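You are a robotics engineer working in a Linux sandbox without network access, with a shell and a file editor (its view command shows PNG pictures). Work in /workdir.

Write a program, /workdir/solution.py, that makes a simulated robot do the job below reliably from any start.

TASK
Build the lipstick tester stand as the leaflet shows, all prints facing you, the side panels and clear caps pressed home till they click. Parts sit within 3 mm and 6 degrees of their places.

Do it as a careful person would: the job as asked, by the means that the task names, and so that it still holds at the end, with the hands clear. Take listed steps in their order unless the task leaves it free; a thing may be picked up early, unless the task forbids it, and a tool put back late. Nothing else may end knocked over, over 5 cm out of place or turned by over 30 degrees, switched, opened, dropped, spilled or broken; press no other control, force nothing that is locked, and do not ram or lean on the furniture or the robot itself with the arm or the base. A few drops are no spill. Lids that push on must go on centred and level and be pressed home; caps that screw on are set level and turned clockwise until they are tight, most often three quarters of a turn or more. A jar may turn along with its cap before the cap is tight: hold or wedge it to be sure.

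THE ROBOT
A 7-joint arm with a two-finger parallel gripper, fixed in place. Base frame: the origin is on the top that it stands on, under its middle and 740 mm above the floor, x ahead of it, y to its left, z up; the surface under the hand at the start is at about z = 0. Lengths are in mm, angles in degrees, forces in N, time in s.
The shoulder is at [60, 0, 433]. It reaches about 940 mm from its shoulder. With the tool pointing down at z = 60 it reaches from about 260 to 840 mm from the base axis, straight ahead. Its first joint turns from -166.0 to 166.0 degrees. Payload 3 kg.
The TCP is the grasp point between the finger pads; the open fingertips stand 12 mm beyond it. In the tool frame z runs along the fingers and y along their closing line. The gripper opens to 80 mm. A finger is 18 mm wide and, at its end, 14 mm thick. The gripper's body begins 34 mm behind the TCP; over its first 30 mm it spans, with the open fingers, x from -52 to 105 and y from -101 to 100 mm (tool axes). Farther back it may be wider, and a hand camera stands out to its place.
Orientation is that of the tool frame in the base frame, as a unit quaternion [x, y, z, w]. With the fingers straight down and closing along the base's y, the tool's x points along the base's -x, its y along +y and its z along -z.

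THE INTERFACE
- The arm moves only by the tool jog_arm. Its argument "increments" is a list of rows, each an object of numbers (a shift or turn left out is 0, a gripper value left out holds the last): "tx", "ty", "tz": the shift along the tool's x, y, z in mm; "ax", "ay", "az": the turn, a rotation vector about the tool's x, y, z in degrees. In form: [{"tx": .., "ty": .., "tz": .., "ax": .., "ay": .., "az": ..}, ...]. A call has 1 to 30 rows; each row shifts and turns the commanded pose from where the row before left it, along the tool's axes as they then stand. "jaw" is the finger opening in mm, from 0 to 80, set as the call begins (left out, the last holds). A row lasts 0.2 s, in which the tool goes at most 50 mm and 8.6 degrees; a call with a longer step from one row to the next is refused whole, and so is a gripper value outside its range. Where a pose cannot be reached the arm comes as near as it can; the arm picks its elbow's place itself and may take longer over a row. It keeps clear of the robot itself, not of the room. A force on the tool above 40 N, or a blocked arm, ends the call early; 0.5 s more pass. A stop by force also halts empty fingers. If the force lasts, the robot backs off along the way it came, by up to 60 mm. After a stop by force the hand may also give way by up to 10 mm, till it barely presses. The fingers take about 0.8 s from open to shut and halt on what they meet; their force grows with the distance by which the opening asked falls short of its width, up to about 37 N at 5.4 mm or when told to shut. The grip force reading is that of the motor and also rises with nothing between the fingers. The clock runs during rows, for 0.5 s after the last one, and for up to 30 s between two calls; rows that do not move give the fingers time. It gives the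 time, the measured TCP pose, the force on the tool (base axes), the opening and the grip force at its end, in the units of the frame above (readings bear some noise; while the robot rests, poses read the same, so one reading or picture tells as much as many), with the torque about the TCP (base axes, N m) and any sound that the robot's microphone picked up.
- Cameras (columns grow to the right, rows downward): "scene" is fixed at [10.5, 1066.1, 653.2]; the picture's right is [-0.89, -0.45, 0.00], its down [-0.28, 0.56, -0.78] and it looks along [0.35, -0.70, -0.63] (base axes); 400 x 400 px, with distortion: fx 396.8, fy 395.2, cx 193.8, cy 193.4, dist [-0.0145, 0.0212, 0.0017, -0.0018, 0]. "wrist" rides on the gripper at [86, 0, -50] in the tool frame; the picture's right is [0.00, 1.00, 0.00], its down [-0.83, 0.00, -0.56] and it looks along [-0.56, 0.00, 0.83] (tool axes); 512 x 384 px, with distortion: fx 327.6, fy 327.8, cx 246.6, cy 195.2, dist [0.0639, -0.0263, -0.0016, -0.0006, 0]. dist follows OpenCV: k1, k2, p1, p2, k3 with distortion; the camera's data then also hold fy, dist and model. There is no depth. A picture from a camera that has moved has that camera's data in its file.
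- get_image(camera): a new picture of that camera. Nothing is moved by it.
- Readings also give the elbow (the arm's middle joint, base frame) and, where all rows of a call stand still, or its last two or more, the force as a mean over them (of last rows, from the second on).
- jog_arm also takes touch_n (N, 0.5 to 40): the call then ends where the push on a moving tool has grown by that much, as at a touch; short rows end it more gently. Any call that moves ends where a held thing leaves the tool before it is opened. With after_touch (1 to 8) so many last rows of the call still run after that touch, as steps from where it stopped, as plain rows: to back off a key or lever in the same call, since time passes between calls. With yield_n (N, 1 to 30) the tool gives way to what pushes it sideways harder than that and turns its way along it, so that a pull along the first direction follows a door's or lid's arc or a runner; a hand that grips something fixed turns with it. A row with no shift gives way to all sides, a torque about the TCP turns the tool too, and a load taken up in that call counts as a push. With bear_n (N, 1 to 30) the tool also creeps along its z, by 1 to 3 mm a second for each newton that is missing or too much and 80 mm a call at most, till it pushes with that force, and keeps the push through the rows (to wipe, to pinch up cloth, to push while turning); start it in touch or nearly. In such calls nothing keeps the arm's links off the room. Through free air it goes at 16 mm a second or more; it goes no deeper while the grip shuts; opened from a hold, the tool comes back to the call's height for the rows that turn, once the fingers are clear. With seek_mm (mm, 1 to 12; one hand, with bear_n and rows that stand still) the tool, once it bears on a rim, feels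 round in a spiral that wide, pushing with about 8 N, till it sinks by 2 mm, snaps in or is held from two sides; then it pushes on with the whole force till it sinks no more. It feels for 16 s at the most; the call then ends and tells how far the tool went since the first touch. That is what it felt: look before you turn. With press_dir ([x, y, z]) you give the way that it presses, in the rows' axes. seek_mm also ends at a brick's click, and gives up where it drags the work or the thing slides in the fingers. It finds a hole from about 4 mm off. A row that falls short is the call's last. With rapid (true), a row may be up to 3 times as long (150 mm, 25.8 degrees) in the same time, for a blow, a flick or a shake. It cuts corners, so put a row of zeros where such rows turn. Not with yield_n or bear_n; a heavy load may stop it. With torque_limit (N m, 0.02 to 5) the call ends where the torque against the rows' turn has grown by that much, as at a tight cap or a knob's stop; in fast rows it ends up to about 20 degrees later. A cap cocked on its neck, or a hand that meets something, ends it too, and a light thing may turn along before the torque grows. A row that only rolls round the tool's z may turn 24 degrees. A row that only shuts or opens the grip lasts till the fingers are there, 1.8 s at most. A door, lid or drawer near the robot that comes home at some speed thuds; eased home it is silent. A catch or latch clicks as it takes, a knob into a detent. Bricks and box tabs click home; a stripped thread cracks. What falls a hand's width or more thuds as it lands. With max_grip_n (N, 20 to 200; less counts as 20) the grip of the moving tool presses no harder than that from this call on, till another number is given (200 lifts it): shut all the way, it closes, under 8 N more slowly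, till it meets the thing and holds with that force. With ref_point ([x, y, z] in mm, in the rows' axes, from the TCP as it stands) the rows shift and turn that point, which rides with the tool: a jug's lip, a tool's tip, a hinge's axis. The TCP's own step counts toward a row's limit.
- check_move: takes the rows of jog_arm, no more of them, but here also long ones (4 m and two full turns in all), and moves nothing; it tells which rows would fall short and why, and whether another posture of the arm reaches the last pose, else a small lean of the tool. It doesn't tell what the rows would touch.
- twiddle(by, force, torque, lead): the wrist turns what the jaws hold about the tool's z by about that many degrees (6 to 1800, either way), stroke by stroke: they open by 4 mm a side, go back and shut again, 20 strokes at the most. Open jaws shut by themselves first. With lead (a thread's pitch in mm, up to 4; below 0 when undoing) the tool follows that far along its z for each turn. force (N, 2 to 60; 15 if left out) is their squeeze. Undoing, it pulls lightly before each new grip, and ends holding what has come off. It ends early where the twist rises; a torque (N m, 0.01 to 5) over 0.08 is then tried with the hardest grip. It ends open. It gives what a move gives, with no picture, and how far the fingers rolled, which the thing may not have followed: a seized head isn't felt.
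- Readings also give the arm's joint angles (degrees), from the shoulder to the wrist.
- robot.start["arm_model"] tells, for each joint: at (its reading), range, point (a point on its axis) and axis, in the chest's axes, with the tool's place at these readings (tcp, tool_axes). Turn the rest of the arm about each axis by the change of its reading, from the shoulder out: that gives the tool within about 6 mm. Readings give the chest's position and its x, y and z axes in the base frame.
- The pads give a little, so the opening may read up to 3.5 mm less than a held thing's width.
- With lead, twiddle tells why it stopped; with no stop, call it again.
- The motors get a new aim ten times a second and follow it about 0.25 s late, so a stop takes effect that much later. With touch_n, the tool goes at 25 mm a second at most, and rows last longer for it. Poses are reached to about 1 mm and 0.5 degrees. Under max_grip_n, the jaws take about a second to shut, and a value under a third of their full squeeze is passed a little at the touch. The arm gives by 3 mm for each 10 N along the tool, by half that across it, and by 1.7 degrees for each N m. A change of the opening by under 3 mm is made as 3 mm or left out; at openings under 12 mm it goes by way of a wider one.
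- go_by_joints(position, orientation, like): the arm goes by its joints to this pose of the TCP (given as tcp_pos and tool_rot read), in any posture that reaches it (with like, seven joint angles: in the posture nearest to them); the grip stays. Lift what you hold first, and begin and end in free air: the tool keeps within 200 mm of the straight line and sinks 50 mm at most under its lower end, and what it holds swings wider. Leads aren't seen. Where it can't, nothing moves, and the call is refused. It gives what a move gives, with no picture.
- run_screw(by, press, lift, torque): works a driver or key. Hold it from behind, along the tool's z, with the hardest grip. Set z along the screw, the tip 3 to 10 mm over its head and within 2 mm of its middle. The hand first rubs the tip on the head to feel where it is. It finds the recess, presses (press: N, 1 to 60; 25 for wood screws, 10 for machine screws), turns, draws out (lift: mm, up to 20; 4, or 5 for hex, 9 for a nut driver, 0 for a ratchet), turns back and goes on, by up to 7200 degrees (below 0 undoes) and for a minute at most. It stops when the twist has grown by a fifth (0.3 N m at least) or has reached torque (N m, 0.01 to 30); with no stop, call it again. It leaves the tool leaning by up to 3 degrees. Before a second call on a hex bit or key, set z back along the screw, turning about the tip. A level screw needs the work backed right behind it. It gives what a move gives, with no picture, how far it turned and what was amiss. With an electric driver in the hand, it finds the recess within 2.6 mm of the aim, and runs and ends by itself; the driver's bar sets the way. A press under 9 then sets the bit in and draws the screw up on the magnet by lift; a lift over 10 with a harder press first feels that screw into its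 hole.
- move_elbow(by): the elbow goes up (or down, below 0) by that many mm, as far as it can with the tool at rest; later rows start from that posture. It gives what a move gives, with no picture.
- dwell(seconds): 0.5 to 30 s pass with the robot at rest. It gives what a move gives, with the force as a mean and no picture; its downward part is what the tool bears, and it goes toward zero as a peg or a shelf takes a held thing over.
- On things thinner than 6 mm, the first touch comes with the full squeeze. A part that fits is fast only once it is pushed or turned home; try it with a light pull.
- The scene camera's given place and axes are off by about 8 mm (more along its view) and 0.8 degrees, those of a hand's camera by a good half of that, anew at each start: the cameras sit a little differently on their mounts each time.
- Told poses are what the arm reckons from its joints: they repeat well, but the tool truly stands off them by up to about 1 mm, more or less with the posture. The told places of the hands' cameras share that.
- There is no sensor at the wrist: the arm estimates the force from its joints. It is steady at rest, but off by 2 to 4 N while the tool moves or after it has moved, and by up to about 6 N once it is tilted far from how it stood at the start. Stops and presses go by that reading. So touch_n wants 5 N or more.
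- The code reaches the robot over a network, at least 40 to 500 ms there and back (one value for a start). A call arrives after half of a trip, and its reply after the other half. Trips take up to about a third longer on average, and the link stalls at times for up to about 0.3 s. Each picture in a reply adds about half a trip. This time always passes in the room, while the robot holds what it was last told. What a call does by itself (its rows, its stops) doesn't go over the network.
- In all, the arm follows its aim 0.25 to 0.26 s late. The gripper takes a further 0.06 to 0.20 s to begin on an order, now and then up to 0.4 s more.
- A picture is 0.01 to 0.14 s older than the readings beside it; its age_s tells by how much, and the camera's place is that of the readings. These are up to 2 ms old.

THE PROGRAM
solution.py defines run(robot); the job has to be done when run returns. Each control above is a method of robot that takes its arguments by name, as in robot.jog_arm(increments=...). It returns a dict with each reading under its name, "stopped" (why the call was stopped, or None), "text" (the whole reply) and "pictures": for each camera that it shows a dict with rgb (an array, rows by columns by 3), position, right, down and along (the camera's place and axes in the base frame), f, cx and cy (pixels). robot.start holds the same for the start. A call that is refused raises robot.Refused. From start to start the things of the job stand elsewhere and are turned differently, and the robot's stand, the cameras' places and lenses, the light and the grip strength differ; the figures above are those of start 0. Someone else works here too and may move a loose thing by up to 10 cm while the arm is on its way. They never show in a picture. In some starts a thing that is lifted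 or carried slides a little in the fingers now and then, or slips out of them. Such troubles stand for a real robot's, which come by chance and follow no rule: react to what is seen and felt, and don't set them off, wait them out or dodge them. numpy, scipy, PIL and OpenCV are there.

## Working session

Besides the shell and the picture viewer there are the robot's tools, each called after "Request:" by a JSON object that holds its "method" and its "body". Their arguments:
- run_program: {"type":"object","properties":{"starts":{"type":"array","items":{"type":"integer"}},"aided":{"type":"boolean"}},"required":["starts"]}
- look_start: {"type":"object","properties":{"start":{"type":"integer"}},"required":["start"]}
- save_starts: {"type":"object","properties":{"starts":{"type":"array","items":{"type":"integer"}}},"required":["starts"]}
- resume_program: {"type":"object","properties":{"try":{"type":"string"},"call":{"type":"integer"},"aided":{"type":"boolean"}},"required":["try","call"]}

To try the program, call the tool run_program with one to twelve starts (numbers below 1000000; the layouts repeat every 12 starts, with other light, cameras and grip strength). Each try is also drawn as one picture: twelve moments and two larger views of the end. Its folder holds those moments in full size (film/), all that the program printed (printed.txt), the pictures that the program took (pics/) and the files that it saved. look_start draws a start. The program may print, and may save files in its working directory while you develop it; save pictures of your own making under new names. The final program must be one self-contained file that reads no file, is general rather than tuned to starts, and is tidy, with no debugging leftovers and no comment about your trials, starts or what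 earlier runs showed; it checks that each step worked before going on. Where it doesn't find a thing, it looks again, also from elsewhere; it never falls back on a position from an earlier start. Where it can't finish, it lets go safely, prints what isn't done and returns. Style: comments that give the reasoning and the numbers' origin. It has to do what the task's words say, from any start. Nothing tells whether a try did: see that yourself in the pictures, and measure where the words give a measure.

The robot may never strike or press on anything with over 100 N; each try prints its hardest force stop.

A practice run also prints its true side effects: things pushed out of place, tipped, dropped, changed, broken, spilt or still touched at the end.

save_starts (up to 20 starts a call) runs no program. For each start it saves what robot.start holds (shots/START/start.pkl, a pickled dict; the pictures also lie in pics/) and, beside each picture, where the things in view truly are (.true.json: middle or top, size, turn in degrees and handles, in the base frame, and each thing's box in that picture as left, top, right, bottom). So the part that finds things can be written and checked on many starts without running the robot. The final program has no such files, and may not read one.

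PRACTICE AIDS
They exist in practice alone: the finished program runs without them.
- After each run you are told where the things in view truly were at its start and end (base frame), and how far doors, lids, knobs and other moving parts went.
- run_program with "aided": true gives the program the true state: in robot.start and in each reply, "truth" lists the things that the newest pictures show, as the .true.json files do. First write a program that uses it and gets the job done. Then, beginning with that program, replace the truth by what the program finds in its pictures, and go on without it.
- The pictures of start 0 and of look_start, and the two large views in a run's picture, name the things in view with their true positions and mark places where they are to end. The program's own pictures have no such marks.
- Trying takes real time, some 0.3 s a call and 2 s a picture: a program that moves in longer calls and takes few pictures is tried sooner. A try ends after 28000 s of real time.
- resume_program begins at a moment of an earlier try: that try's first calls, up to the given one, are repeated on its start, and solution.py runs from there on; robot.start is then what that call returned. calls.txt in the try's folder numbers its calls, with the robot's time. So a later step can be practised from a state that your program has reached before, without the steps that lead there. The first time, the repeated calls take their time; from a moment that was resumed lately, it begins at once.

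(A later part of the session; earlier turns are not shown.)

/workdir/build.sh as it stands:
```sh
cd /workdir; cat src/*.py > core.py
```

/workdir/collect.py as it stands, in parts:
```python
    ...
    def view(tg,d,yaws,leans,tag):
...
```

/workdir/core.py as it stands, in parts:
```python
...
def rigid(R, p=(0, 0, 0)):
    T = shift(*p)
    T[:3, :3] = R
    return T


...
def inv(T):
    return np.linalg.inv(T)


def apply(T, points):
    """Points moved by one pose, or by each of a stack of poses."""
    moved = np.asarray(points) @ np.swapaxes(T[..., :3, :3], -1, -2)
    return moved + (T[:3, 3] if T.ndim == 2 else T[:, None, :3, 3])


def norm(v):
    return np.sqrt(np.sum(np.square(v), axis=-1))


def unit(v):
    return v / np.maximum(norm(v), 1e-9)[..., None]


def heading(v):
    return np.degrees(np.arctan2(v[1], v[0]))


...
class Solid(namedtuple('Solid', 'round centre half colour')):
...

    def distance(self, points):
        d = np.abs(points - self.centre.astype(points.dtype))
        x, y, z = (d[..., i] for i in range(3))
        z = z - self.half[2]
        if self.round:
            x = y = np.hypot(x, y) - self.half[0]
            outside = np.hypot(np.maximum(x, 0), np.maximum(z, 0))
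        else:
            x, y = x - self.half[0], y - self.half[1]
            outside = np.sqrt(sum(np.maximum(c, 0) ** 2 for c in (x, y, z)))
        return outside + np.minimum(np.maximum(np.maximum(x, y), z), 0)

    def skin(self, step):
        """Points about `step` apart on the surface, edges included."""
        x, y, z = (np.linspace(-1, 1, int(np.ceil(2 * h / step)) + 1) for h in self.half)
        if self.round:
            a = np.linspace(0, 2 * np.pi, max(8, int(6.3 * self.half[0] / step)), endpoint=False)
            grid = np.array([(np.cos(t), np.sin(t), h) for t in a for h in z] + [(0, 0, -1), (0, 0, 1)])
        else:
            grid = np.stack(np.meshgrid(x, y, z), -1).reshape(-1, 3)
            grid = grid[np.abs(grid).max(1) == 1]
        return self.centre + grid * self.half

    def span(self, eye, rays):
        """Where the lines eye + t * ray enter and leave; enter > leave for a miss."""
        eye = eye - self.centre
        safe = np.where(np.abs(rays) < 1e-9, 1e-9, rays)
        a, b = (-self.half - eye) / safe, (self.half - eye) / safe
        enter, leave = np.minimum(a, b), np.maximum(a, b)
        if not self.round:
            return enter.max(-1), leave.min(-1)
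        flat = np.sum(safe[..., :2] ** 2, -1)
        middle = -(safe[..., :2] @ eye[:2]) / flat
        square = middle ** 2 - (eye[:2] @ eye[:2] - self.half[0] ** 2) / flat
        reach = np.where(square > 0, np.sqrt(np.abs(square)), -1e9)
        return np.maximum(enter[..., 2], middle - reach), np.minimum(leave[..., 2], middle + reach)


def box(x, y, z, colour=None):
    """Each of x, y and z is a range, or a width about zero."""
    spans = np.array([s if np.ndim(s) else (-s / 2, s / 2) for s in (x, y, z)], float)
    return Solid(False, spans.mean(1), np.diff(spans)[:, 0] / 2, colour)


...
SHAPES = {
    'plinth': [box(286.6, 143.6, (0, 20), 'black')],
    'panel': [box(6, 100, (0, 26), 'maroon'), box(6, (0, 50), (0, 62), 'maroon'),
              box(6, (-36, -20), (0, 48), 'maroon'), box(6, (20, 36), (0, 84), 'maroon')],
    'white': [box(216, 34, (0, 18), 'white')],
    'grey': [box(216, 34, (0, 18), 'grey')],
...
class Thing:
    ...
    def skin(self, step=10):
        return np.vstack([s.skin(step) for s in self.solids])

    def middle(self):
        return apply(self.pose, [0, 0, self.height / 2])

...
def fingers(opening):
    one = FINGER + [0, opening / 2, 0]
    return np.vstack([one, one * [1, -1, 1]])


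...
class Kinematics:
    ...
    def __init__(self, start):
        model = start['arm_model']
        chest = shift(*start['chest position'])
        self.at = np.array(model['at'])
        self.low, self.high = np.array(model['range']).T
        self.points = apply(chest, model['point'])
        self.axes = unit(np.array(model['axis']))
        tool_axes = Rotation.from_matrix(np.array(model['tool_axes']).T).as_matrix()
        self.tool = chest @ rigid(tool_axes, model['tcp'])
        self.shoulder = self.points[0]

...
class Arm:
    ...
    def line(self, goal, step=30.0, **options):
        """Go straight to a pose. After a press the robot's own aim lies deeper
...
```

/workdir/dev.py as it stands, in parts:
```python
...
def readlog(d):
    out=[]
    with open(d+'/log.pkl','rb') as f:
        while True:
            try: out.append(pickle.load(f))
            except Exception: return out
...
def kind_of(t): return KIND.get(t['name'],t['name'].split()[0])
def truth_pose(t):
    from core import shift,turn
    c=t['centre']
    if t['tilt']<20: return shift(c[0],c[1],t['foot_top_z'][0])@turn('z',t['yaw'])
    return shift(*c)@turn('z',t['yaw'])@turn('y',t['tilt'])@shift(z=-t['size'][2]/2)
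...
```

View /workdir/v/a.png

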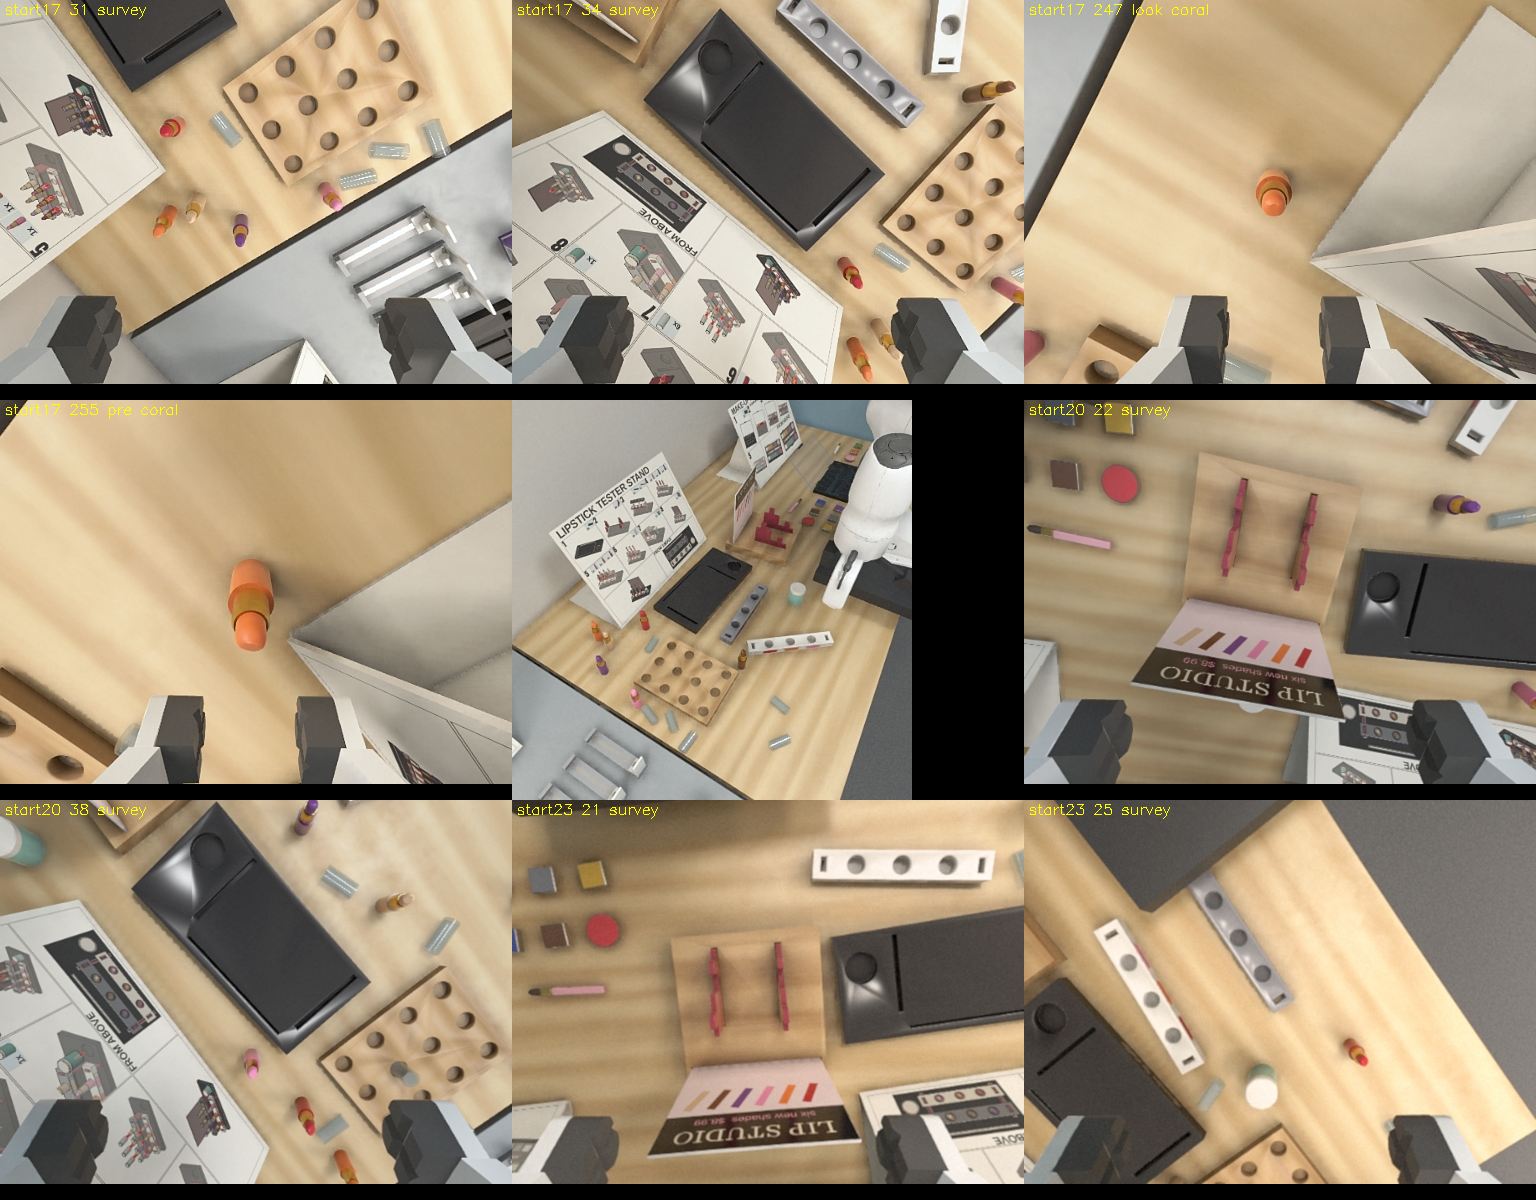

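```bash
cd /workdir
python - <<'E'
s=open('src/a_shapes.py').read()
a=s.index('    def skin(self, step):'); b=s.index('    def span')
s=s[:a]+'''    def skin(self, step):
        """Points about `step` apart on the surface, edges included."""
        x, y, z = (np.linspace(-1, 1, int(np.ceil(2 * h / step)) + 1) for h in self.half)
        if self.round:
            a = np.linspace(0, 2 * np.pi, max(8, int(6.3 * self.half[0] / step)), endpoint=False)
            grid = np.array([(np.cos(t), np.sin(t), h) for t in a for h in z] + [(0, 0, -1), (0, 0, 1)])
        else:
            grid = np.stack(np.meshgrid(x, y, z), -1).reshape(-1, 3)
            grid = grid[np.abs(grid).max(1) == 1]
        return self.centre + grid * self.half

    def edges(self, eye, step):
        """Points on the edges, and on a cylinder's flanks as seen from `eye`, with their tangents."""
        def spread(half):
            count = int(np.ceil(2 * half / step))
            return (2 * np.arange(count)[:, None] + 1) / count - 1
        x, y, z = np.eye(3)
        if self.round:
            a = np.pi * spread(np.pi * self.half[0])
            lines = [(np.cos(a) * x + np.sin(a) * y + end * z, np.cos(a) * y - np.sin(a) * x) for end in (-1, 1)]
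            eye = (eye - self.centre)[:2]
            wide = np.arccos(min(self.half[0] / norm(eye), 1))
            lines += [(np.cos(a) * x + np.sin(a) * y + spread(self.half[2]) * z, z)
                      for a in np.radians(heading(eye)) + [-wide, wide]]
        else:
            lines = [(spread(self.half @ u) * u + i * v + j * w, u)
                     for u, v, w in ((x, y, z), (y, z, x), (z, x, y)) for i in (-1, 1) for j in (-1, 1)]
        return (self.centre + np.vstack([p for p, _ in lines]) * self.half,
                np.vstack([np.broadcast_to(t, p.shape) for p, t in lines]))

'''+s[b:]
s=s.replace('''    def distance(self, points):
        local =''','''    def hit(self, eye, rays):
        """For each ray, how far it goes to the thing, and the solid that it meets."""
        back = inv(self.pose)
        spans = np.array([s.span(apply(back, eye), rays @ back[:3, :3].T) for s in self.solids])
        depth = np.where((spans[:, 0] < spans[:, 1]) & (spans[:, 0] > 0), spans[:, 0], np.inf)
        return depth.min(0), depth.argmin(0)

    def distance(self, points):
        local =''')
open('src/a_shapes.py','w').write(s)
E
cat > src/d_eyes.py <<'E'


# ------------------------------------------------------------------ pictures

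class View:
    """A picture of the hand camera, freed of its distortion."""

    def __init__(self, picture, camera, opening):
        self.camera = camera
        axes = np.array([picture['right'], picture['down'], picture['along']]).T
        self.told = rigid(Rotation.from_matrix(axes).as_matrix(), picture['position'])
        self.focal = np.array([picture['f'], picture['fy']])
        self.centre = np.array([picture['cx'], picture['cy']])
        K = np.vstack([np.c_[np.diag(self.focal), self.centre], [0, 0, 1]])
        size = picture['rgb'].shape[1::-1]
        x, y = cv2.initUndistortRectifyMap(K, np.array(picture['dist']), None, K, size, cv2.CV_32F)
        self.rgb = cv2.remap(picture['rgb'].astype(np.float32), x, y, cv2.INTER_CUBIC).clip(0, 255)
        hidden = ((x < 1) | (y < 1) | (x > size[0] - 2) | (y > size[1] - 2)).astype(np.uint8)
        for finger in np.split(fingers(opening), 2):
            for part in (finger[finger[:, 2] > -15], finger[finger[:, 2] < -7]):
                outline = self.project(apply(self.tool() , part)).round().astype(np.int32)
                cv2.fillConvexPoly(hidden, cv2.convexHull(outline), 1)
        self.clear = 1 - cv2.dilate(hidden, np.ones((7, 7))).astype(np.float32)

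    def tool(self):
        return self.told @ inv(self.camera.in_tool)

    def pose(self):
        return self.told @ self.camera.slant

    def project(self, points, pose=None):
        local = apply(inv(self.pose() if pose is None else pose), points)
        return local[..., :2] / np.maximum(local[..., 2:], 1e-3) * self.focal + self.centre

    def rays(self, pixels):
        flat = (pixels - self.centre) / self.focal
        return unit(np.concatenate([flat, np.ones_like(flat[..., :1])], -1)) @ self.pose()[:3, :3].T


def sample(image, pixels):
    """An image's values at any array of pixel positions; zero outside it."""
    flat = pixels.reshape(-1, 2).clip(-9, 9999).astype(np.float32)
    rows = np.resize(flat, (len(flat) // 1000 + 1, 1000, 2))  # remap wants a picture-sized map
    values = cv2.remap(image, rows, None, cv2.INTER_LINEAR)
    return values.reshape(-1, *image.shape[2:])[:len(flat)].reshape(pixels.shape[:-1] + image.shape[2:])


def outline(thing, view, others):
    """Points of the thing, in its own frame, at which the picture should show
    an edge; with their pixels, the outward normals there and the colour inside."""
    eye = view.pose()[:3, 3]
    step = np.clip(norm(thing.middle() - eye) / 70, 1.5, 5)
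    points, tangents = (np.vstack(a) for a in zip(*(s.edges(apply(inv(thing.pose), eye), step)
                                                    for s in thing.solids)))
    pixels = view.project(apply(thing.pose, points))
    along = view.project(apply(thing.pose, points + 0.1 * tangents)) - pixels
    normals = unit(along)[:, ::-1] * [1, -1]
    distance = norm(apply(thing.pose, points) - eye)
    names = np.array([s.colour for s in thing.solids])
    sides = []
    for side in (-1, 1):
        depth, solid = thing.hit(eye, view.rays(pixels + side * 0.6 * normals))
        sides.append((np.where(np.isfinite(depth), names[solid], ''), depth - distance))
    (first, gap_a), (second, gap_b) = sides
    good = (first != second) & (np.minimum(gap_a, gap_b) > -4) & (np.minimum(gap_a, gap_b) < 12)
    good &= (sample(view.clear, pixels) > 0.99) & (norm(along) * distance > 0.2 * 0.1 * view.focal[0])
    for other in others:
        good[good] = other.hit(eye, view.rays(pixels[good]))[0] > distance[good] - 1
    normals *= np.where(gap_a < gap_b, 1, -1)[:, None]
    return points[good], pixels[good], normals[good], np.where(gap_a < gap_b, first, second)[good]
E
sed -i 's/self.tool() , part/self.tool(), part/' src/d_eyes.py; sh build.sh
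cat > data.py <<'E'
from core import *; from dev import *; import glob,os
np.set_printoptions(suppress=True,linewidth=200,precision=2)
RUNS=sorted(glob.glob('/workdir/runs/017_*')+glob.glob('/workdir/runs/020_*'),key=lambda d:int(d.split('start')[1]))
def shots(d):
    out=[]
    for n,name,k,r,tag in readlog(d):
        if 'width' in r: last=r
        if name=='get_image': out.append(dict(n=n,tag=tag,pic=r['pictures']['wrist'],truth=r.get('truth',[]),last=last))
    return out
def startno(d): return int(d.split('start')[1])
E
cat > t5.py <<'E'
from data import *; from show import grid
class Cam: in_tool=None; slant=np.eye(4)
d=RUNS[4]; S=shots(d); s=S[0]; T=rigid(Rotation.from_quat(s['last']['tool_rot']).as_matrix(),s['last']['tcp_pos'])
p=s['pic']; C=rigid(np.array([p['right'],p['down'],p['along']]).T,p['position']); print((inv(T)@C).round(3))
Cam.in_tool=inv(T)@C
ims=[]
for s in [S[i] for i in (0,12,13,14,25,37)]:
    v=View(s['pic'],Cam,s['last']['width']); th=[Thing(kind_of(t),truth_pose(t)) for t in s['truth'] if kind_of(t) in SHAPES]
    im=np.ascontiguousarray((v.rgb*(0.6+0.4*v.clear[...,None]))[:,:,::-1].astype(np.uint8))
    for t in th:
        P,U,N,c=outline(t,v,[o for o in th if o is not t])
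        for u,n in zip(U,N): cv2.line(im,tuple(u.round().astype(int).tolist()),tuple((u+3*n).round().astype(int).tolist()),(0,255,0))
    ims.append(im)
grid(ims,3,'v/a.png')
E
python t5.py
```

```text
[[ -0.    -0.83  -0.56  86.35]
 [  1.    -0.    -0.     0.18]
 [  0.    -0.56   0.83 -50.89]
 [  0.     0.     0.     1.  ]]
```

View /workdir/v/a.png

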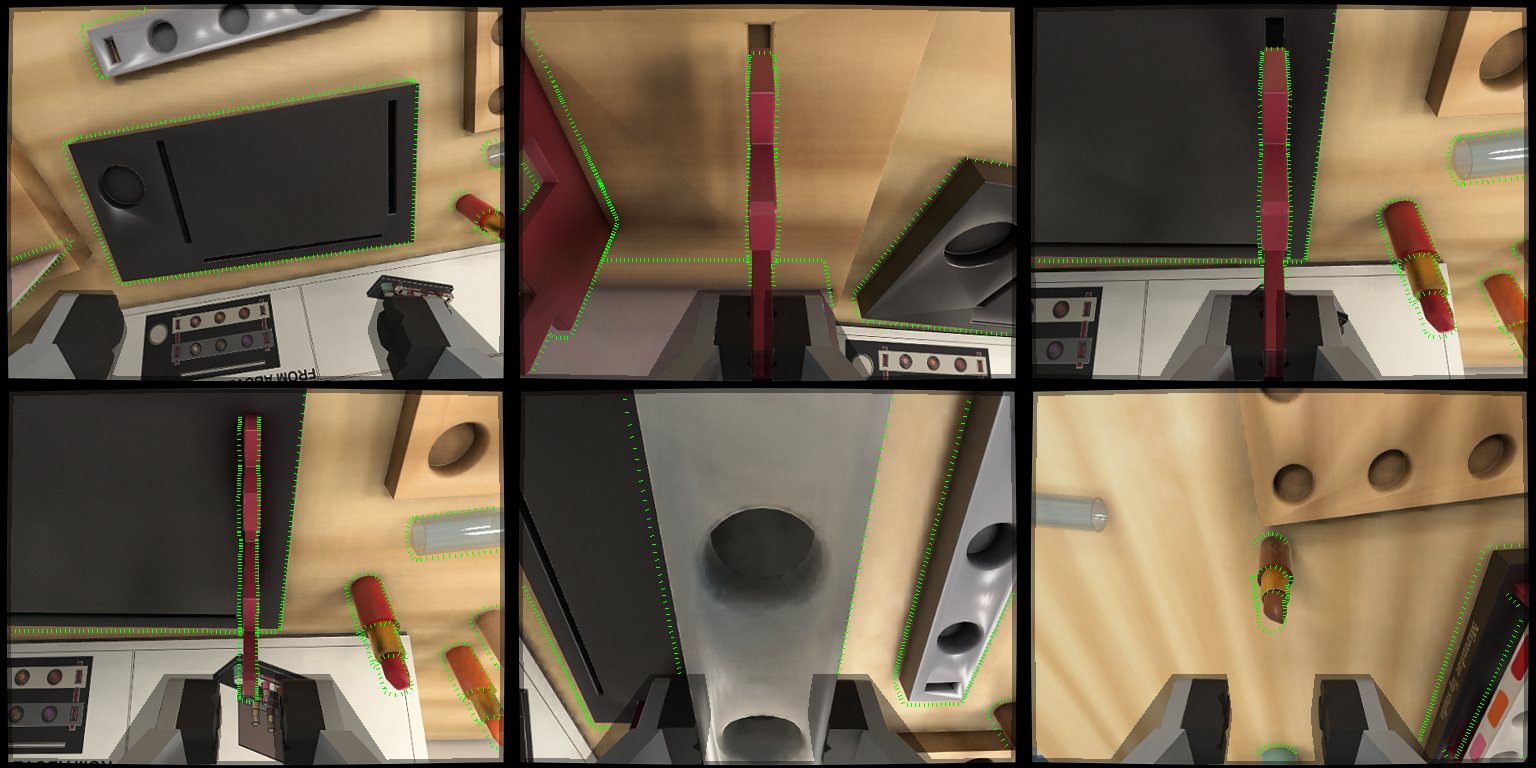

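```bash
cd /workdir && ls && cat build.sh && wc -l src/*.py && cat src/a_shapes.py
```

```text
__pycache__
build.sh
cal0.npy
cal0.py
collect.py
core.py
data.py
dev.py
ex.py
geo.py
kin.py
lg.py
lib0.py
m1.py
pics
runs
sheet.py
shots
show.py
solution.py
src
start0
t1.py
t2.py
t3.py
t4.py
t5.py
tab.py
v
cd /workdir; cat src/*.py > core.py
  239 src/a_shapes.py
  278 src/b_arm.py
  156 src/c_plan.py
   70 src/d_eyes.py
  743 total
"""Build the lipstick tester stand as its leaflet shows.

The hand camera is first calibrated on the plinth. Every part is then found by
its colours, measured by fitting its outline, picked with a grasp that also
suits its place, measured again in the fingers, felt into its seat and checked.
A part that was moved or dropped is simply looked for again.

Units are mm, degrees and N. A pose is a 4 x 4 matrix in the base frame. Each
part's own frame has its origin under its middle, z up and its print facing -y.
"""
import heapq
from collections import namedtuple

import cv2
import numpy as np
from scipy.ndimage import gaussian_filter1d
from scipy.optimize import least_squares
from scipy.spatial.transform import Rotation


# ------------------------------------------------------------------ geometry

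def shift(x=0.0, y=0.0, z=0.0):
    T = np.eye(4)
    T[:3, 3] = x, y, z
    return T


def turn(axis, degrees):
    return rigid(Rotation.from_euler(axis, degrees, degrees=True).as_matrix())


def rigid(R, p=(0, 0, 0)):
    T = shift(*p)
    T[:3, :3] = R
    return T


def twist(v):
    """The pose for a shift v[:3] and a rotation vector v[3:]."""
    return rigid(cv2.Rodrigues(np.radians(v[3:6]))[0], v[:3])


def untwist(T):
    return np.r_[T[:3, 3], Rotation.from_matrix(T[:3, :3]).as_rotvec(degrees=True)]


def inv(T):
    return np.linalg.inv(T)


def apply(T, points):
    """Points moved by one pose, or by each of a stack of poses."""
    moved = np.asarray(points) @ np.swapaxes(T[..., :3, :3], -1, -2)
    return moved + (T[:3, 3] if T.ndim == 2 else T[:, None, :3, 3])


def norm(v):
    return np.sqrt(np.sum(np.square(v), axis=-1))


def unit(v):
    return v / np.maximum(norm(v), 1e-9)[..., None]


def heading(v):
    return np.degrees(np.arctan2(v[1], v[0]))


def angle(a, b):
    return np.degrees(np.arccos(np.clip(unit(a) @ unit(b), -1, 1)))


def raised(T, height):
    return shift(z=height) @ T


def hand_down(yaw, lean=0.0):
    """Tool axes, fingers down, the camera looking towards `yaw`. A positive
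    lean swings the fingertips that way too, and so lowers the camera."""
    return turn('z', yaw) @ turn('y', 180 - lean)


# -------------------------------------------------------------------- shapes

class Solid(namedtuple('Solid', 'round centre half colour')):
    """A box, or a cylinder along z."""

    def distance(self, points):
        d = np.abs(points - self.centre.astype(points.dtype))
        x, y, z = (d[..., i] for i in range(3))
        z = z - self.half[2]
        if self.round:
            x = y = np.hypot(x, y) - self.half[0]
            outside = np.hypot(np.maximum(x, 0), np.maximum(z, 0))
        else:
            x, y = x - self.half[0], y - self.half[1]
            outside = np.sqrt(sum(np.maximum(c, 0) ** 2 for c in (x, y, z)))
        return outside + np.minimum(np.maximum(np.maximum(x, y), z), 0)

    def skin(self, step):
        """Points about `step` apart on the surface, edges included."""
        x, y, z = (np.linspace(-1, 1, int(np.ceil(2 * h / step)) + 1) for h in self.half)
        if self.round:
            a = np.linspace(0, 2 * np.pi, max(8, int(6.3 * self.half[0] / step)), endpoint=False)
            grid = np.array([(np.cos(t), np.sin(t), h) for t in a for h in z] + [(0, 0, -1), (0, 0, 1)])
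        else:
            grid = np.stack(np.meshgrid(x, y, z), -1).reshape(-1, 3)
            grid = grid[np.abs(grid).max(1) == 1]
        return self.centre + grid * self.half

    def edges(self, eye, step):
        """Points on the edges, and on a cylinder's flanks as seen from `eye`, with their tangents."""
        def spread(half):
            count = int(np.ceil(2 * half / step))
            return (2 * np.arange(count)[:, None] + 1) / count - 1
        x, y, z = np.eye(3)
        if self.round:
            a = np.pi * spread(np.pi * self.half[0])
            lines = [(np.cos(a) * x + np.sin(a) * y + end * z, np.cos(a) * y - np.sin(a) * x) for end in (-1, 1)]
            eye = (eye - self.centre)[:2]
            wide = np.arccos(min(self.half[0] / norm(eye), 1))
            lines += [(np.cos(a) * x + np.sin(a) * y + spread(self.half[2]) * z, z)
                      for a in np.radians(heading(eye)) + [-wide, wide]]
        else:
            lines = [(spread(self.half @ u) * u + i * v + j * w, u)
                     for u, v, w in ((x, y, z), (y, z, x), (z, x, y)) for i in (-1, 1) for j in (-1, 1)]
        return (self.centre + np.vstack([p for p, _ in lines]) * self.half,
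                np.vstack([np.broadcast_to(t, p.shape) for p, t in lines]))

    def span(self, eye, rays):
        """Where the lines eye + t * ray enter and leave; enter > leave for a miss."""
        eye = eye - self.centre
        safe = np.where(np.abs(rays) < 1e-9, 1e-9, rays)
        a, b = (-self.half - eye) / safe, (self.half - eye) / safe
        enter, leave = np.minimum(a, b), np.maximum(a, b)
        if not self.round:
            return enter.max(-1), leave.min(-1)
        flat = np.sum(safe[..., :2] ** 2, -1)
        middle = -(safe[..., :2] @ eye[:2]) / flat
        square = middle ** 2 - (eye[:2] @ eye[:2] - self.half[0] ** 2) / flat
        reach = np.where(square > 0, np.sqrt(np.abs(square)), -1e9)
        return np.maximum(enter[..., 2], middle - reach), np.minimum(leave[..., 2], middle + reach)


def box(x, y, z, colour=None):
    """Each of x, y and z is a range, or a width about zero."""
    spans = np.array([s if np.ndim(s) else (-s / 2, s / 2) for s in (x, y, z)], float)
    return Solid(False, spans.mean(1), np.diff(spans)[:, 0] / 2, colour)


def rod(diameter, z, colour=None):
    return box(diameter, diameter, z, colour)._replace(round=True)


# The kit, measured on rectified close-ups from the calibrated hand camera.
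SHADES = ('violet', 'cocoa', 'sand', 'ruby', 'coral', 'peony')
SHAPES = {
    'plinth': [box(286.6, 143.6, (0, 20), 'black')],
    'panel': [box(6, 100, (0, 26), 'maroon'), box(6, (0, 50), (0, 62), 'maroon'),
              box(6, (-36, -20), (0, 48), 'maroon'), box(6, (20, 36), (0, 84), 'maroon')],
    'white': [box(216, 34, (0, 18), 'white')],
    'grey': [box(216, 34, (0, 18), 'grey')],
    'cap': [rod(21, (0, 44), 'clear')],
    'pot': [rod(40, (0, 44), 'teal'), rod(41, (44, 54.5), 'white')],
    'card': [box(170, 3, (0, 200), 'card')],
    'tray': [box(197, 147, (0, 18), 'wood')],
    'rack': [box(188, (-68, 130), (0, 26), 'wood')],
    'leaflet': [box(423, (0, 4), (0, 303), 'white')],
    'easel': [box(423, (70, 230), (0, 130))],
    'mount': [box((-190, 146), (-131, 213), (60, 100)), rod(270, (0, 60))],
    'column': [rod(165, (100, 500))],
    'pole': [rod(80, (100, 1200))],
}
SHAPES.update({shade: [rod(21, (0, 36), shade), rod(16, (36, 56), 'gold'), rod(12, (56, 72), shade)]
               for shade in SHADES})


class Thing:
    def __init__(self, kind, pose, margin=0.0):
        self.kind, self.pose = kind, pose
        self.solids = SHAPES[kind]
        self.margin = margin  # how much more room it needs, being less well known
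        self.fixed = False  # true once it is a part of the stand
        self.round = self.solids[0].round
        self.height = max(s.centre[2] + s.half[2] for s in self.solids)

    def skin(self, step=10):
        return np.vstack([s.skin(step) for s in self.solids])

    def middle(self):
        return apply(self.pose, [0, 0, self.height / 2])

    def upright(self):
        return self.pose[2, 2] > 0.9

    def hit(self, eye, rays):
        """For each ray, how far it goes to the thing, and the solid that it meets."""
        back = inv(self.pose)
        spans = np.array([s.span(apply(back, eye), rays @ back[:3, :3].T) for s in self.solids])
        depth = np.where((spans[:, 0] < spans[:, 1]) & (spans[:, 0] > 0), spans[:, 0], np.inf)
        return depth.min(0), depth.argmin(0)

    def distance(self, points):
        local = apply(inv(self.pose).astype(points.dtype), points)
        return np.min([s.distance(local) for s in self.solids], axis=0) - self.margin


# The hand in the tool frame, from the given figures and pictures of its sides:
# palm, body, the block opposite the camera, the camera and its stalk.
HAND = np.vstack([
    box(38, 196, (-40, -34)).skin(9), box(46, 206, (-60, -44)).skin(14),
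    box(60, 206, (-115, -75)).skin(25), box((-54, -30), 34, (-82, -45)).skin(9),
    apply(shift(94, 0, -66) @ turn('y', -34), box(26, 30, 26).skin(9)),
    apply(shift(55, 0, -85) @ turn('y', -25), box(60, 10, 10).skin(10)),
    box(88, (-92, 60), (-165, -115)).skin(28)])
FINGER = np.vstack([box(18, (0, 14), (-8, 12)).skin(5), box(20, (6, 22), (-18, -14)).skin(7),
                    box(21, (12, 27), (-34, -23)).skin(7)])


def fingers(opening):
    one = FINGER + [0, opening / 2, 0]
    return np.vstack([one, one * [1, -1, 1]])


def room_around(points, things, enough=30.0):
    """For each of a stack of point sets, its least distance to the things."""
    points = points.astype(np.float32)
    room = np.full(len(points), enough)
    for thing in things:
        corners = apply(thing.pose, thing.skin(1e3))
        pad = enough + thing.margin + 0.1 * thing.solids[0].half[0] * thing.round
        low, high = corners.min(0) - pad, corners.max(0) + pad
        near = points[..., 2] < high[2]
        for i in range(2):
            near &= (points[..., i] > low[i]) & (points[..., i] < high[i])
        if near.any():
            np.minimum.at(room, np.nonzero(near)[0], thing.distance(points[near]))
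    return room
```

```bash
cd /workdir && cat src/b_arm.py
```

```text
# ---------------------------------------------------------------- kinematics

class Kinematics:
    """The arm as robot.start describes it. Joint angles are in degrees, and
    every method takes a stack of them, to weigh many candidates at once."""

    def __init__(self, start):
        model = start['arm_model']
        chest = shift(*start['chest position'])
        self.at = np.array(model['at'])
        self.low, self.high = np.array(model['range']).T
        self.points = apply(chest, model['point'])
        self.axes = unit(np.array(model['axis']))
        tool_axes = Rotation.from_matrix(np.array(model['tool_axes']).T).as_matrix()
        self.tool = chest @ rigid(tool_axes, model['tcp'])
        self.shoulder = self.points[0]

    def forward(self, q):
        """The tool's poses, and a point and the direction of each joint's axis."""
        R, t = np.tile(np.eye(3), (len(q), 1, 1)), np.zeros((len(q), 3))
        points, axes = [], []
        for point, axis, change in zip(self.points, self.axes, np.radians(q - self.at).T):
            points.append(R @ point + t)
            axes.append(R @ axis)
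            K, change = np.cross(np.eye(3), axis), change[:, None, None]
            R = R @ (np.eye(3) + np.sin(change) * K + (1 - np.cos(change)) * (K @ K))
            t = points[-1] - R @ point
        T = np.tile(np.eye(4), (len(q), 1, 1))
        T[:, :3, :3], T[:, :3, 3] = R, t
        return T @ self.tool, np.stack(points, 1), np.stack(axes, 1)

    def solve(self, goals, q, rounds=30):
        """Damped least squares from the postures q. The spare freedom keeps
        the elbow up and the joints off their limits. Gives q and if it fits."""
        q = np.array(np.broadcast_to(q, (len(goals), 7)))
        for k in range(rounds + 1):
            T, points, axes = self.forward(q)
            spin = Rotation.from_matrix(goals[:, :3, :3] @ T[:, :3, :3].transpose(0, 2, 1))
            miss = np.hstack([(goals - T)[:, :3, 3] / 300, spin.as_rotvec()])
            if k == rounds:
                return q, norm(miss) < 0.002
            J = np.concatenate([np.cross(axes, T[:, None, :3, 3] - points) / 300, axes], 2)
            pull = np.maximum(self.low + 15 - q, 0) - np.maximum(q - self.high + 15, 0)
            weight = (pull != 0) * 1.0
            pull[:, 2], weight[:, 2] = -q[:, 2], 0.1
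            weight *= 0.03 * 0.7 ** k if k < rounds - 5 else 0
            damping = 1e-5 + 0.1 * np.sum(miss ** 2, 1)
            normal = J @ J.transpose(0, 2, 1) + (weight + damping[:, None])[:, None] * np.eye(7)
            want = J @ miss[..., None] + (weight * np.radians(pull))[..., None]
            step = np.degrees(np.linalg.solve(normal, want)[..., 0])
            step *= np.minimum(1, 30 / (np.abs(step).max(1) + 1e-9))[:, None]
            q = np.clip(q + step, self.low + 0.5, self.high - 0.5)

    def postures(self, goals):
        """The easiest posture for each goal and its strain, infinite if there
        is none. Wrist bent either way and straight are tried in turn."""
        best, strain = np.zeros((len(goals), 7)), np.full(len(goals), np.inf)
        wrists = goals[:, :3, 3] - 207 * goals[:, :3, 2] - self.shoulder
        within = norm(wrists) < 808  # the links from the shoulder to there add up to this
        for swing, bend in ((0, 0), (-25, 70), (25, -70), (0, 140), (0, -140)):
            todo = np.nonzero((strain > 3) & within)[0]
            if not len(todo):
                break
            q = np.tile([0.0, 25, swing, 115, bend, 40, 0], (len(todo), 1))
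            q[:, 0] = heading(wrists[todo].T) - swing
            rest = inv(self.forward(q)[0]) @ goals[todo]
            roll = np.degrees(np.arctan2(rest[:, 1, 0] - rest[:, 0, 1], rest[:, 0, 0] + rest[:, 1, 1]))
            lowest = (self.low[6] + self.high[6]) / 2 - 180
            q[:, 6] = (roll - lowest) % 360 + lowest
            q, fits = self.solve(goals[todo], q)
            new = np.where(fits, self.strain(q), np.inf)
            better = new < strain[todo]
            best[todo[better]], strain[todo[better]] = q[better], new[better]
        return best, strain

    def strain(self, q):
        """Grows near a joint's limit, with a swung elbow and with a straight one."""
        spare = np.minimum(q - self.low, self.high - q)
        spare[:, 3] = np.minimum(spare[:, 3], 0.6 * np.abs(q[:, 3] - 27))
        return np.sum(np.maximum(1 - spare / 15, 0) ** 2, 1) * 8 + np.abs(q[:, 2]) / 25 + (q[:, 4] / 100) ** 2


# -------------------------------------------------------------------- motion

class Trouble(Exception):
    """A step did not work out; the caller looks again and tries anew."""


class Arm:
    """Moves the tool, keeping clear of `things`."""

    def __init__(self, robot):
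        self.robot = robot
        self.kin = Kinematics(robot.start)
        self.things = [Thing('mount', shift(), 4), Thing('pole', shift(-150, 180)),
                       Thing('column', shift(*self.kin.shoulder[:2]), 10)]
        self.held = self.hold = None  # the thing in the fingers, and its pose in the tool frame
        self.random = np.random.default_rng(0)
        self.take(robot.start)
        self.aim = self.pose

    def take(self, reply):
        self.reply = reply
        self.pose = rigid(Rotation.from_quat(reply['tool_rot']).as_matrix(), reply['tcp_pos'])
        self.q = np.array(reply['joint angles'])
        self.width = reply['width']
        self.force = np.array(reply['ft_force'])
        return reply

    def obstacles(self, but=()):
        return [t for t in self.things if t is not self.held and t not in but]

    def hand_room(self, poses, opening, but=(), enough=30.0):
        """Room around the hand. The fingertips may come right down to the table."""
        body, tips = apply(poses, HAND), apply(poses, fingers(opening))
        room = room_around(np.hstack([body, tips]), self.obstacles(but), enough)
        room = np.minimum(room, 2 * body[..., 2].min(1))
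        return np.where(tips[..., 2].min(1) < 0, -1, room)

    def link_room(self, q):
        """Room around the forearm and wrist, as balls 62 mm in radius (they
        bulge by 75 mm along the sixth axis), and between hand and upper arm."""
        T, joints, axes = self.kin.forward(q)
        elbow, wrist, flange = joints[:, 3], joints[:, 5], joints[:, 6]
        balls = [elbow + (wrist - elbow) * s for s in np.linspace(0, 1, 7)]
        balls += [wrist + 75 * axes[:, 5], wrist + 65 * axes[:, 5] + (elbow - wrist) / 4]
        balls = np.stack(balls + [flange - back * T[:, :3, 2] for back in (60, 107, 135)], 1)
        outer = [t for t in self.obstacles() if t.kind != 'column']
        room = np.minimum(room_around(balls, outer, 100.0), balls[..., 2].min(1)) - 62
        upper = np.stack([joints[:, 1] + (elbow - joints[:, 1]) * s for s in (0.2, 0.5, 0.8)], 1)
        gaps = norm(apply(T, HAND[::12])[:, :, None] - upper[:, None])
        return np.minimum(room, gaps.min((1, 2)) - 85)

    def path_room(self, q):
        """Room at each posture of a free move, for the load too."""
        poses = self.kin.forward(q)[0]
        points = [HAND[::2], fingers(self.width)[::2]]
        if self.held:
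            points.append(apply(self.hold, self.held.skin(12)))
        points = apply(poses, np.vstack(points))
        room = np.minimum(room_around(points, self.obstacles()), points[..., 2].min(1))
        return np.minimum(room, self.link_room(q))

    def jog(self, goals, step=30.0, still=0, **options):
        """Go through the poses in straight lines, then stand for `still` rows."""
        rows, here = [], self.aim
        for goal in np.reshape(goals, (-1, 4, 4)):
            way = untwist(inv(here) @ goal)
            count = int(np.ceil(max(norm(way[:3]) / step, norm(way[3:]) / 7, 1e-6)))
            stops = [twist(way * k / count) for k in range(count + 1)]
            rows += [untwist(inv(a) @ b) for a, b in zip(stops, stops[1:])]
            here = goal
        rows += [np.zeros(6)] * still
        rows = [dict(zip(('tx', 'ty', 'tz', 'ax', 'ay', 'az'), map(float, row))) for row in rows]
        for first in range(0, len(rows), 30):
            if self.take(self.robot.jog_arm(increments=rows[first:first + 30], **options))['stopped']:
                break
        feeling = self.reply['stopped'] or 'bear_n' in options or 'yield_n' in options
        self.aim = self.pose if feeling or not self.is_at(here, 2.5) else here
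        return self.reply

    def is_at(self, goal, within):
        miss = untwist(inv(self.pose) @ goal)
        return norm(miss[:3]) < within and norm(miss[3:]) < within

    def line(self, goal, step=30.0, **options):
        """Go straight to a pose. After a press the robot's own aim lies deeper
        than the tool, by an untold amount, which a second try makes up."""
        for _ in range(2):
            if self.jog(goal, step, **options)['stopped']:
                break
            if self.is_at(goal, 2.5):
                return
        raise Trouble(f"a move fell short ({self.reply['stopped']})")

    def jaws(self, opening, still=1, **options):
        return self.jog(self.aim, still=still, jaw=float(opening), **options)

    def swing(self, q, longest=50.0):
        """Go to the posture q by the joints. Over a long leg the robot may
        choose a way of its own, so no joint turns by more than `longest`."""
        for stop in np.linspace(self.q, q, int(np.abs(q - self.q).max() / longest) + 2)[1:]:
            goal = self.kin.forward(stop[None])[0][0]
            try:
                self.take(self.robot.go_by_joints(
                    position=goal[:3, 3].tolist(), like=stop.tolist(),
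                    orientation=Rotation.from_matrix(goal[:3, :3]).as_quat().tolist()))
            except self.robot.Refused as refusal:
                if longest < 10:
                    raise Trouble(f'a move was refused ({refusal})') from None
                self.swing(stop, longest / 2)
            self.aim = self.pose
            if self.reply['stopped'] or not self.is_at(goal, 6):
                raise Trouble(f"a move fell short ({self.reply['stopped']})")

    def column(self, pose, q):
        """Heights straight above a pose that the arm can rise to, with their postures."""
        heights = np.array([0, 20, 45, 75, 110, 150, 200, 260.0])
        above, fits = self.kin.solve(np.array([raised(pose, h) for h in heights]), q, 14)
        above[0], fits[0] = q, True
        room = self.path_room(above)
        fits[1:] &= (room[1:] >= min(room[0], 10) - 3) & (np.abs(np.diff(above, axis=0)).max(1) < 35)
        good = np.logical_and.accumulate(fits) & (room > 10)
        return heights[good], above[good]

    def is_free(self, a, b, room_a, room_b):
        """If the joints can go straight from a to b, with 20 mm of room except
        near tighter ends, and within what go_by_joints allows the tool."""
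        q = np.linspace(a, b, int(np.abs(b - a).max() / 2.5) + 5)
        tcp = self.kin.forward(q)[0][:, :3, 3]
        if (tcp[:, 2].min() < min(tcp[0, 2], tcp[-1, 2]) - 35
                or norm(tcp - np.linspace(tcp[0], tcp[-1], len(q))).max() > 150):
            return False
        need = np.minimum(20, np.minimum(room_a - 2 + 0.2 * norm(tcp - tcp[0]),
                                         room_b - 2 + 0.2 * norm(tcp - tcp[-1])))
        return all((self.path_room(q[k::4]) >= need[k::4]).all() for k in (2, 0, 1, 3))

    def detours(self, q, other):
        """Random roomy postures: some a little above q, some on the way from
        it to a high posture in which the tool is over all on the table."""
        pose = self.kin.forward(q[None])[0][0]
        steps = self.random.normal([0, 0, 90, 0, 0, 0], [70, 70, 50, 8, 8, 8], (30, 6))
        close, fits = self.kin.solve(np.array([shift(*s[:3]) @ pose @ twist(s * [0, 0, 0, 1, 1, 1])
                                               for s in steps]), q, 14)
        between = q + (other - q) * self.random.uniform(-0.1, 0.5, (15, 1))
        high = np.array([[b[0] + b[2], -10, 0, 130, 0, 60, b[6] + b[4]] for b in between])
        far = between + (high - between) * self.random.uniform(0.2, 1, (15, 1))
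        vias = np.clip(np.vstack([close[fits], far]), self.kin.low + 3, self.kin.high - 3)
        return vias[self.path_room(vias) > 22]

    def route(self, goal, q_goal, tries=3):
        """A free way: straight up, across by the joints, and straight down.
        Low ways come first, so that a load has least far to fall. It is the
        shortest path through a few postures, each leg tested only when needed."""
        lifts, first = self.column(self.pose, self.q)
        drops, last = self.column(goal, q_goal)
        nodes = np.vstack([first, last, self.detours(self.q, q_goal), self.detours(q_goal, self.q)])
        room, z = self.path_room(nodes), self.kin.forward(nodes)[0][:, 2, 3]
        queue, done = [(lift, i, (i,)) for i, lift in enumerate(lifts)], set()
        for _ in range(6000):
            if not queue:
                break
            cost, i, path = heapq.heappop(queue)
            if i < 0:
                return lifts[path[0]], nodes[list(path[1:])]
            j = path[max(len(path) - 2, 0)]
            if i in done or (j != i and not self.is_free(nodes[j], nodes[i], room[j], room[i])):
                continue
            done.add(i)
            if 0 <= i - len(first) < len(last):
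                heapq.heappush(queue, (cost + drops[i - len(first)], -1, path))
            for k in set(range(len(first), len(nodes))) - done:
                leg = 150 + np.abs(nodes[k] - nodes[i]).max() + 0.3 * (z[i] + z[k])
                heapq.heappush(queue, (cost + leg, k, path + (k,)))
        if not tries:
            raise Trouble('there is no free way')
        return self.route(goal, q_goal, tries - 1)

    def travel(self, goal, q_goal=None):
        """Go to a pose in free air."""
        if q_goal is None:
            q, strain = self.kin.postures(goal[None])
            if not np.isfinite(strain[0]):
                raise Trouble('a pose is out of reach')
            q_goal = q[0]
        near = np.abs(q_goal - self.q).max() < 25
        if near:
            room = self.path_room(np.linspace(self.q, q_goal, 8))
            near = room.min() > min(room[0], room[-1], 14) - 1
        if not near:
            lift, stops = self.route(goal, q_goal)
            if lift:
                self.line(raised(self.pose, lift))
            for q in stops:
                self.swing(q)
        self.line(goal)
```

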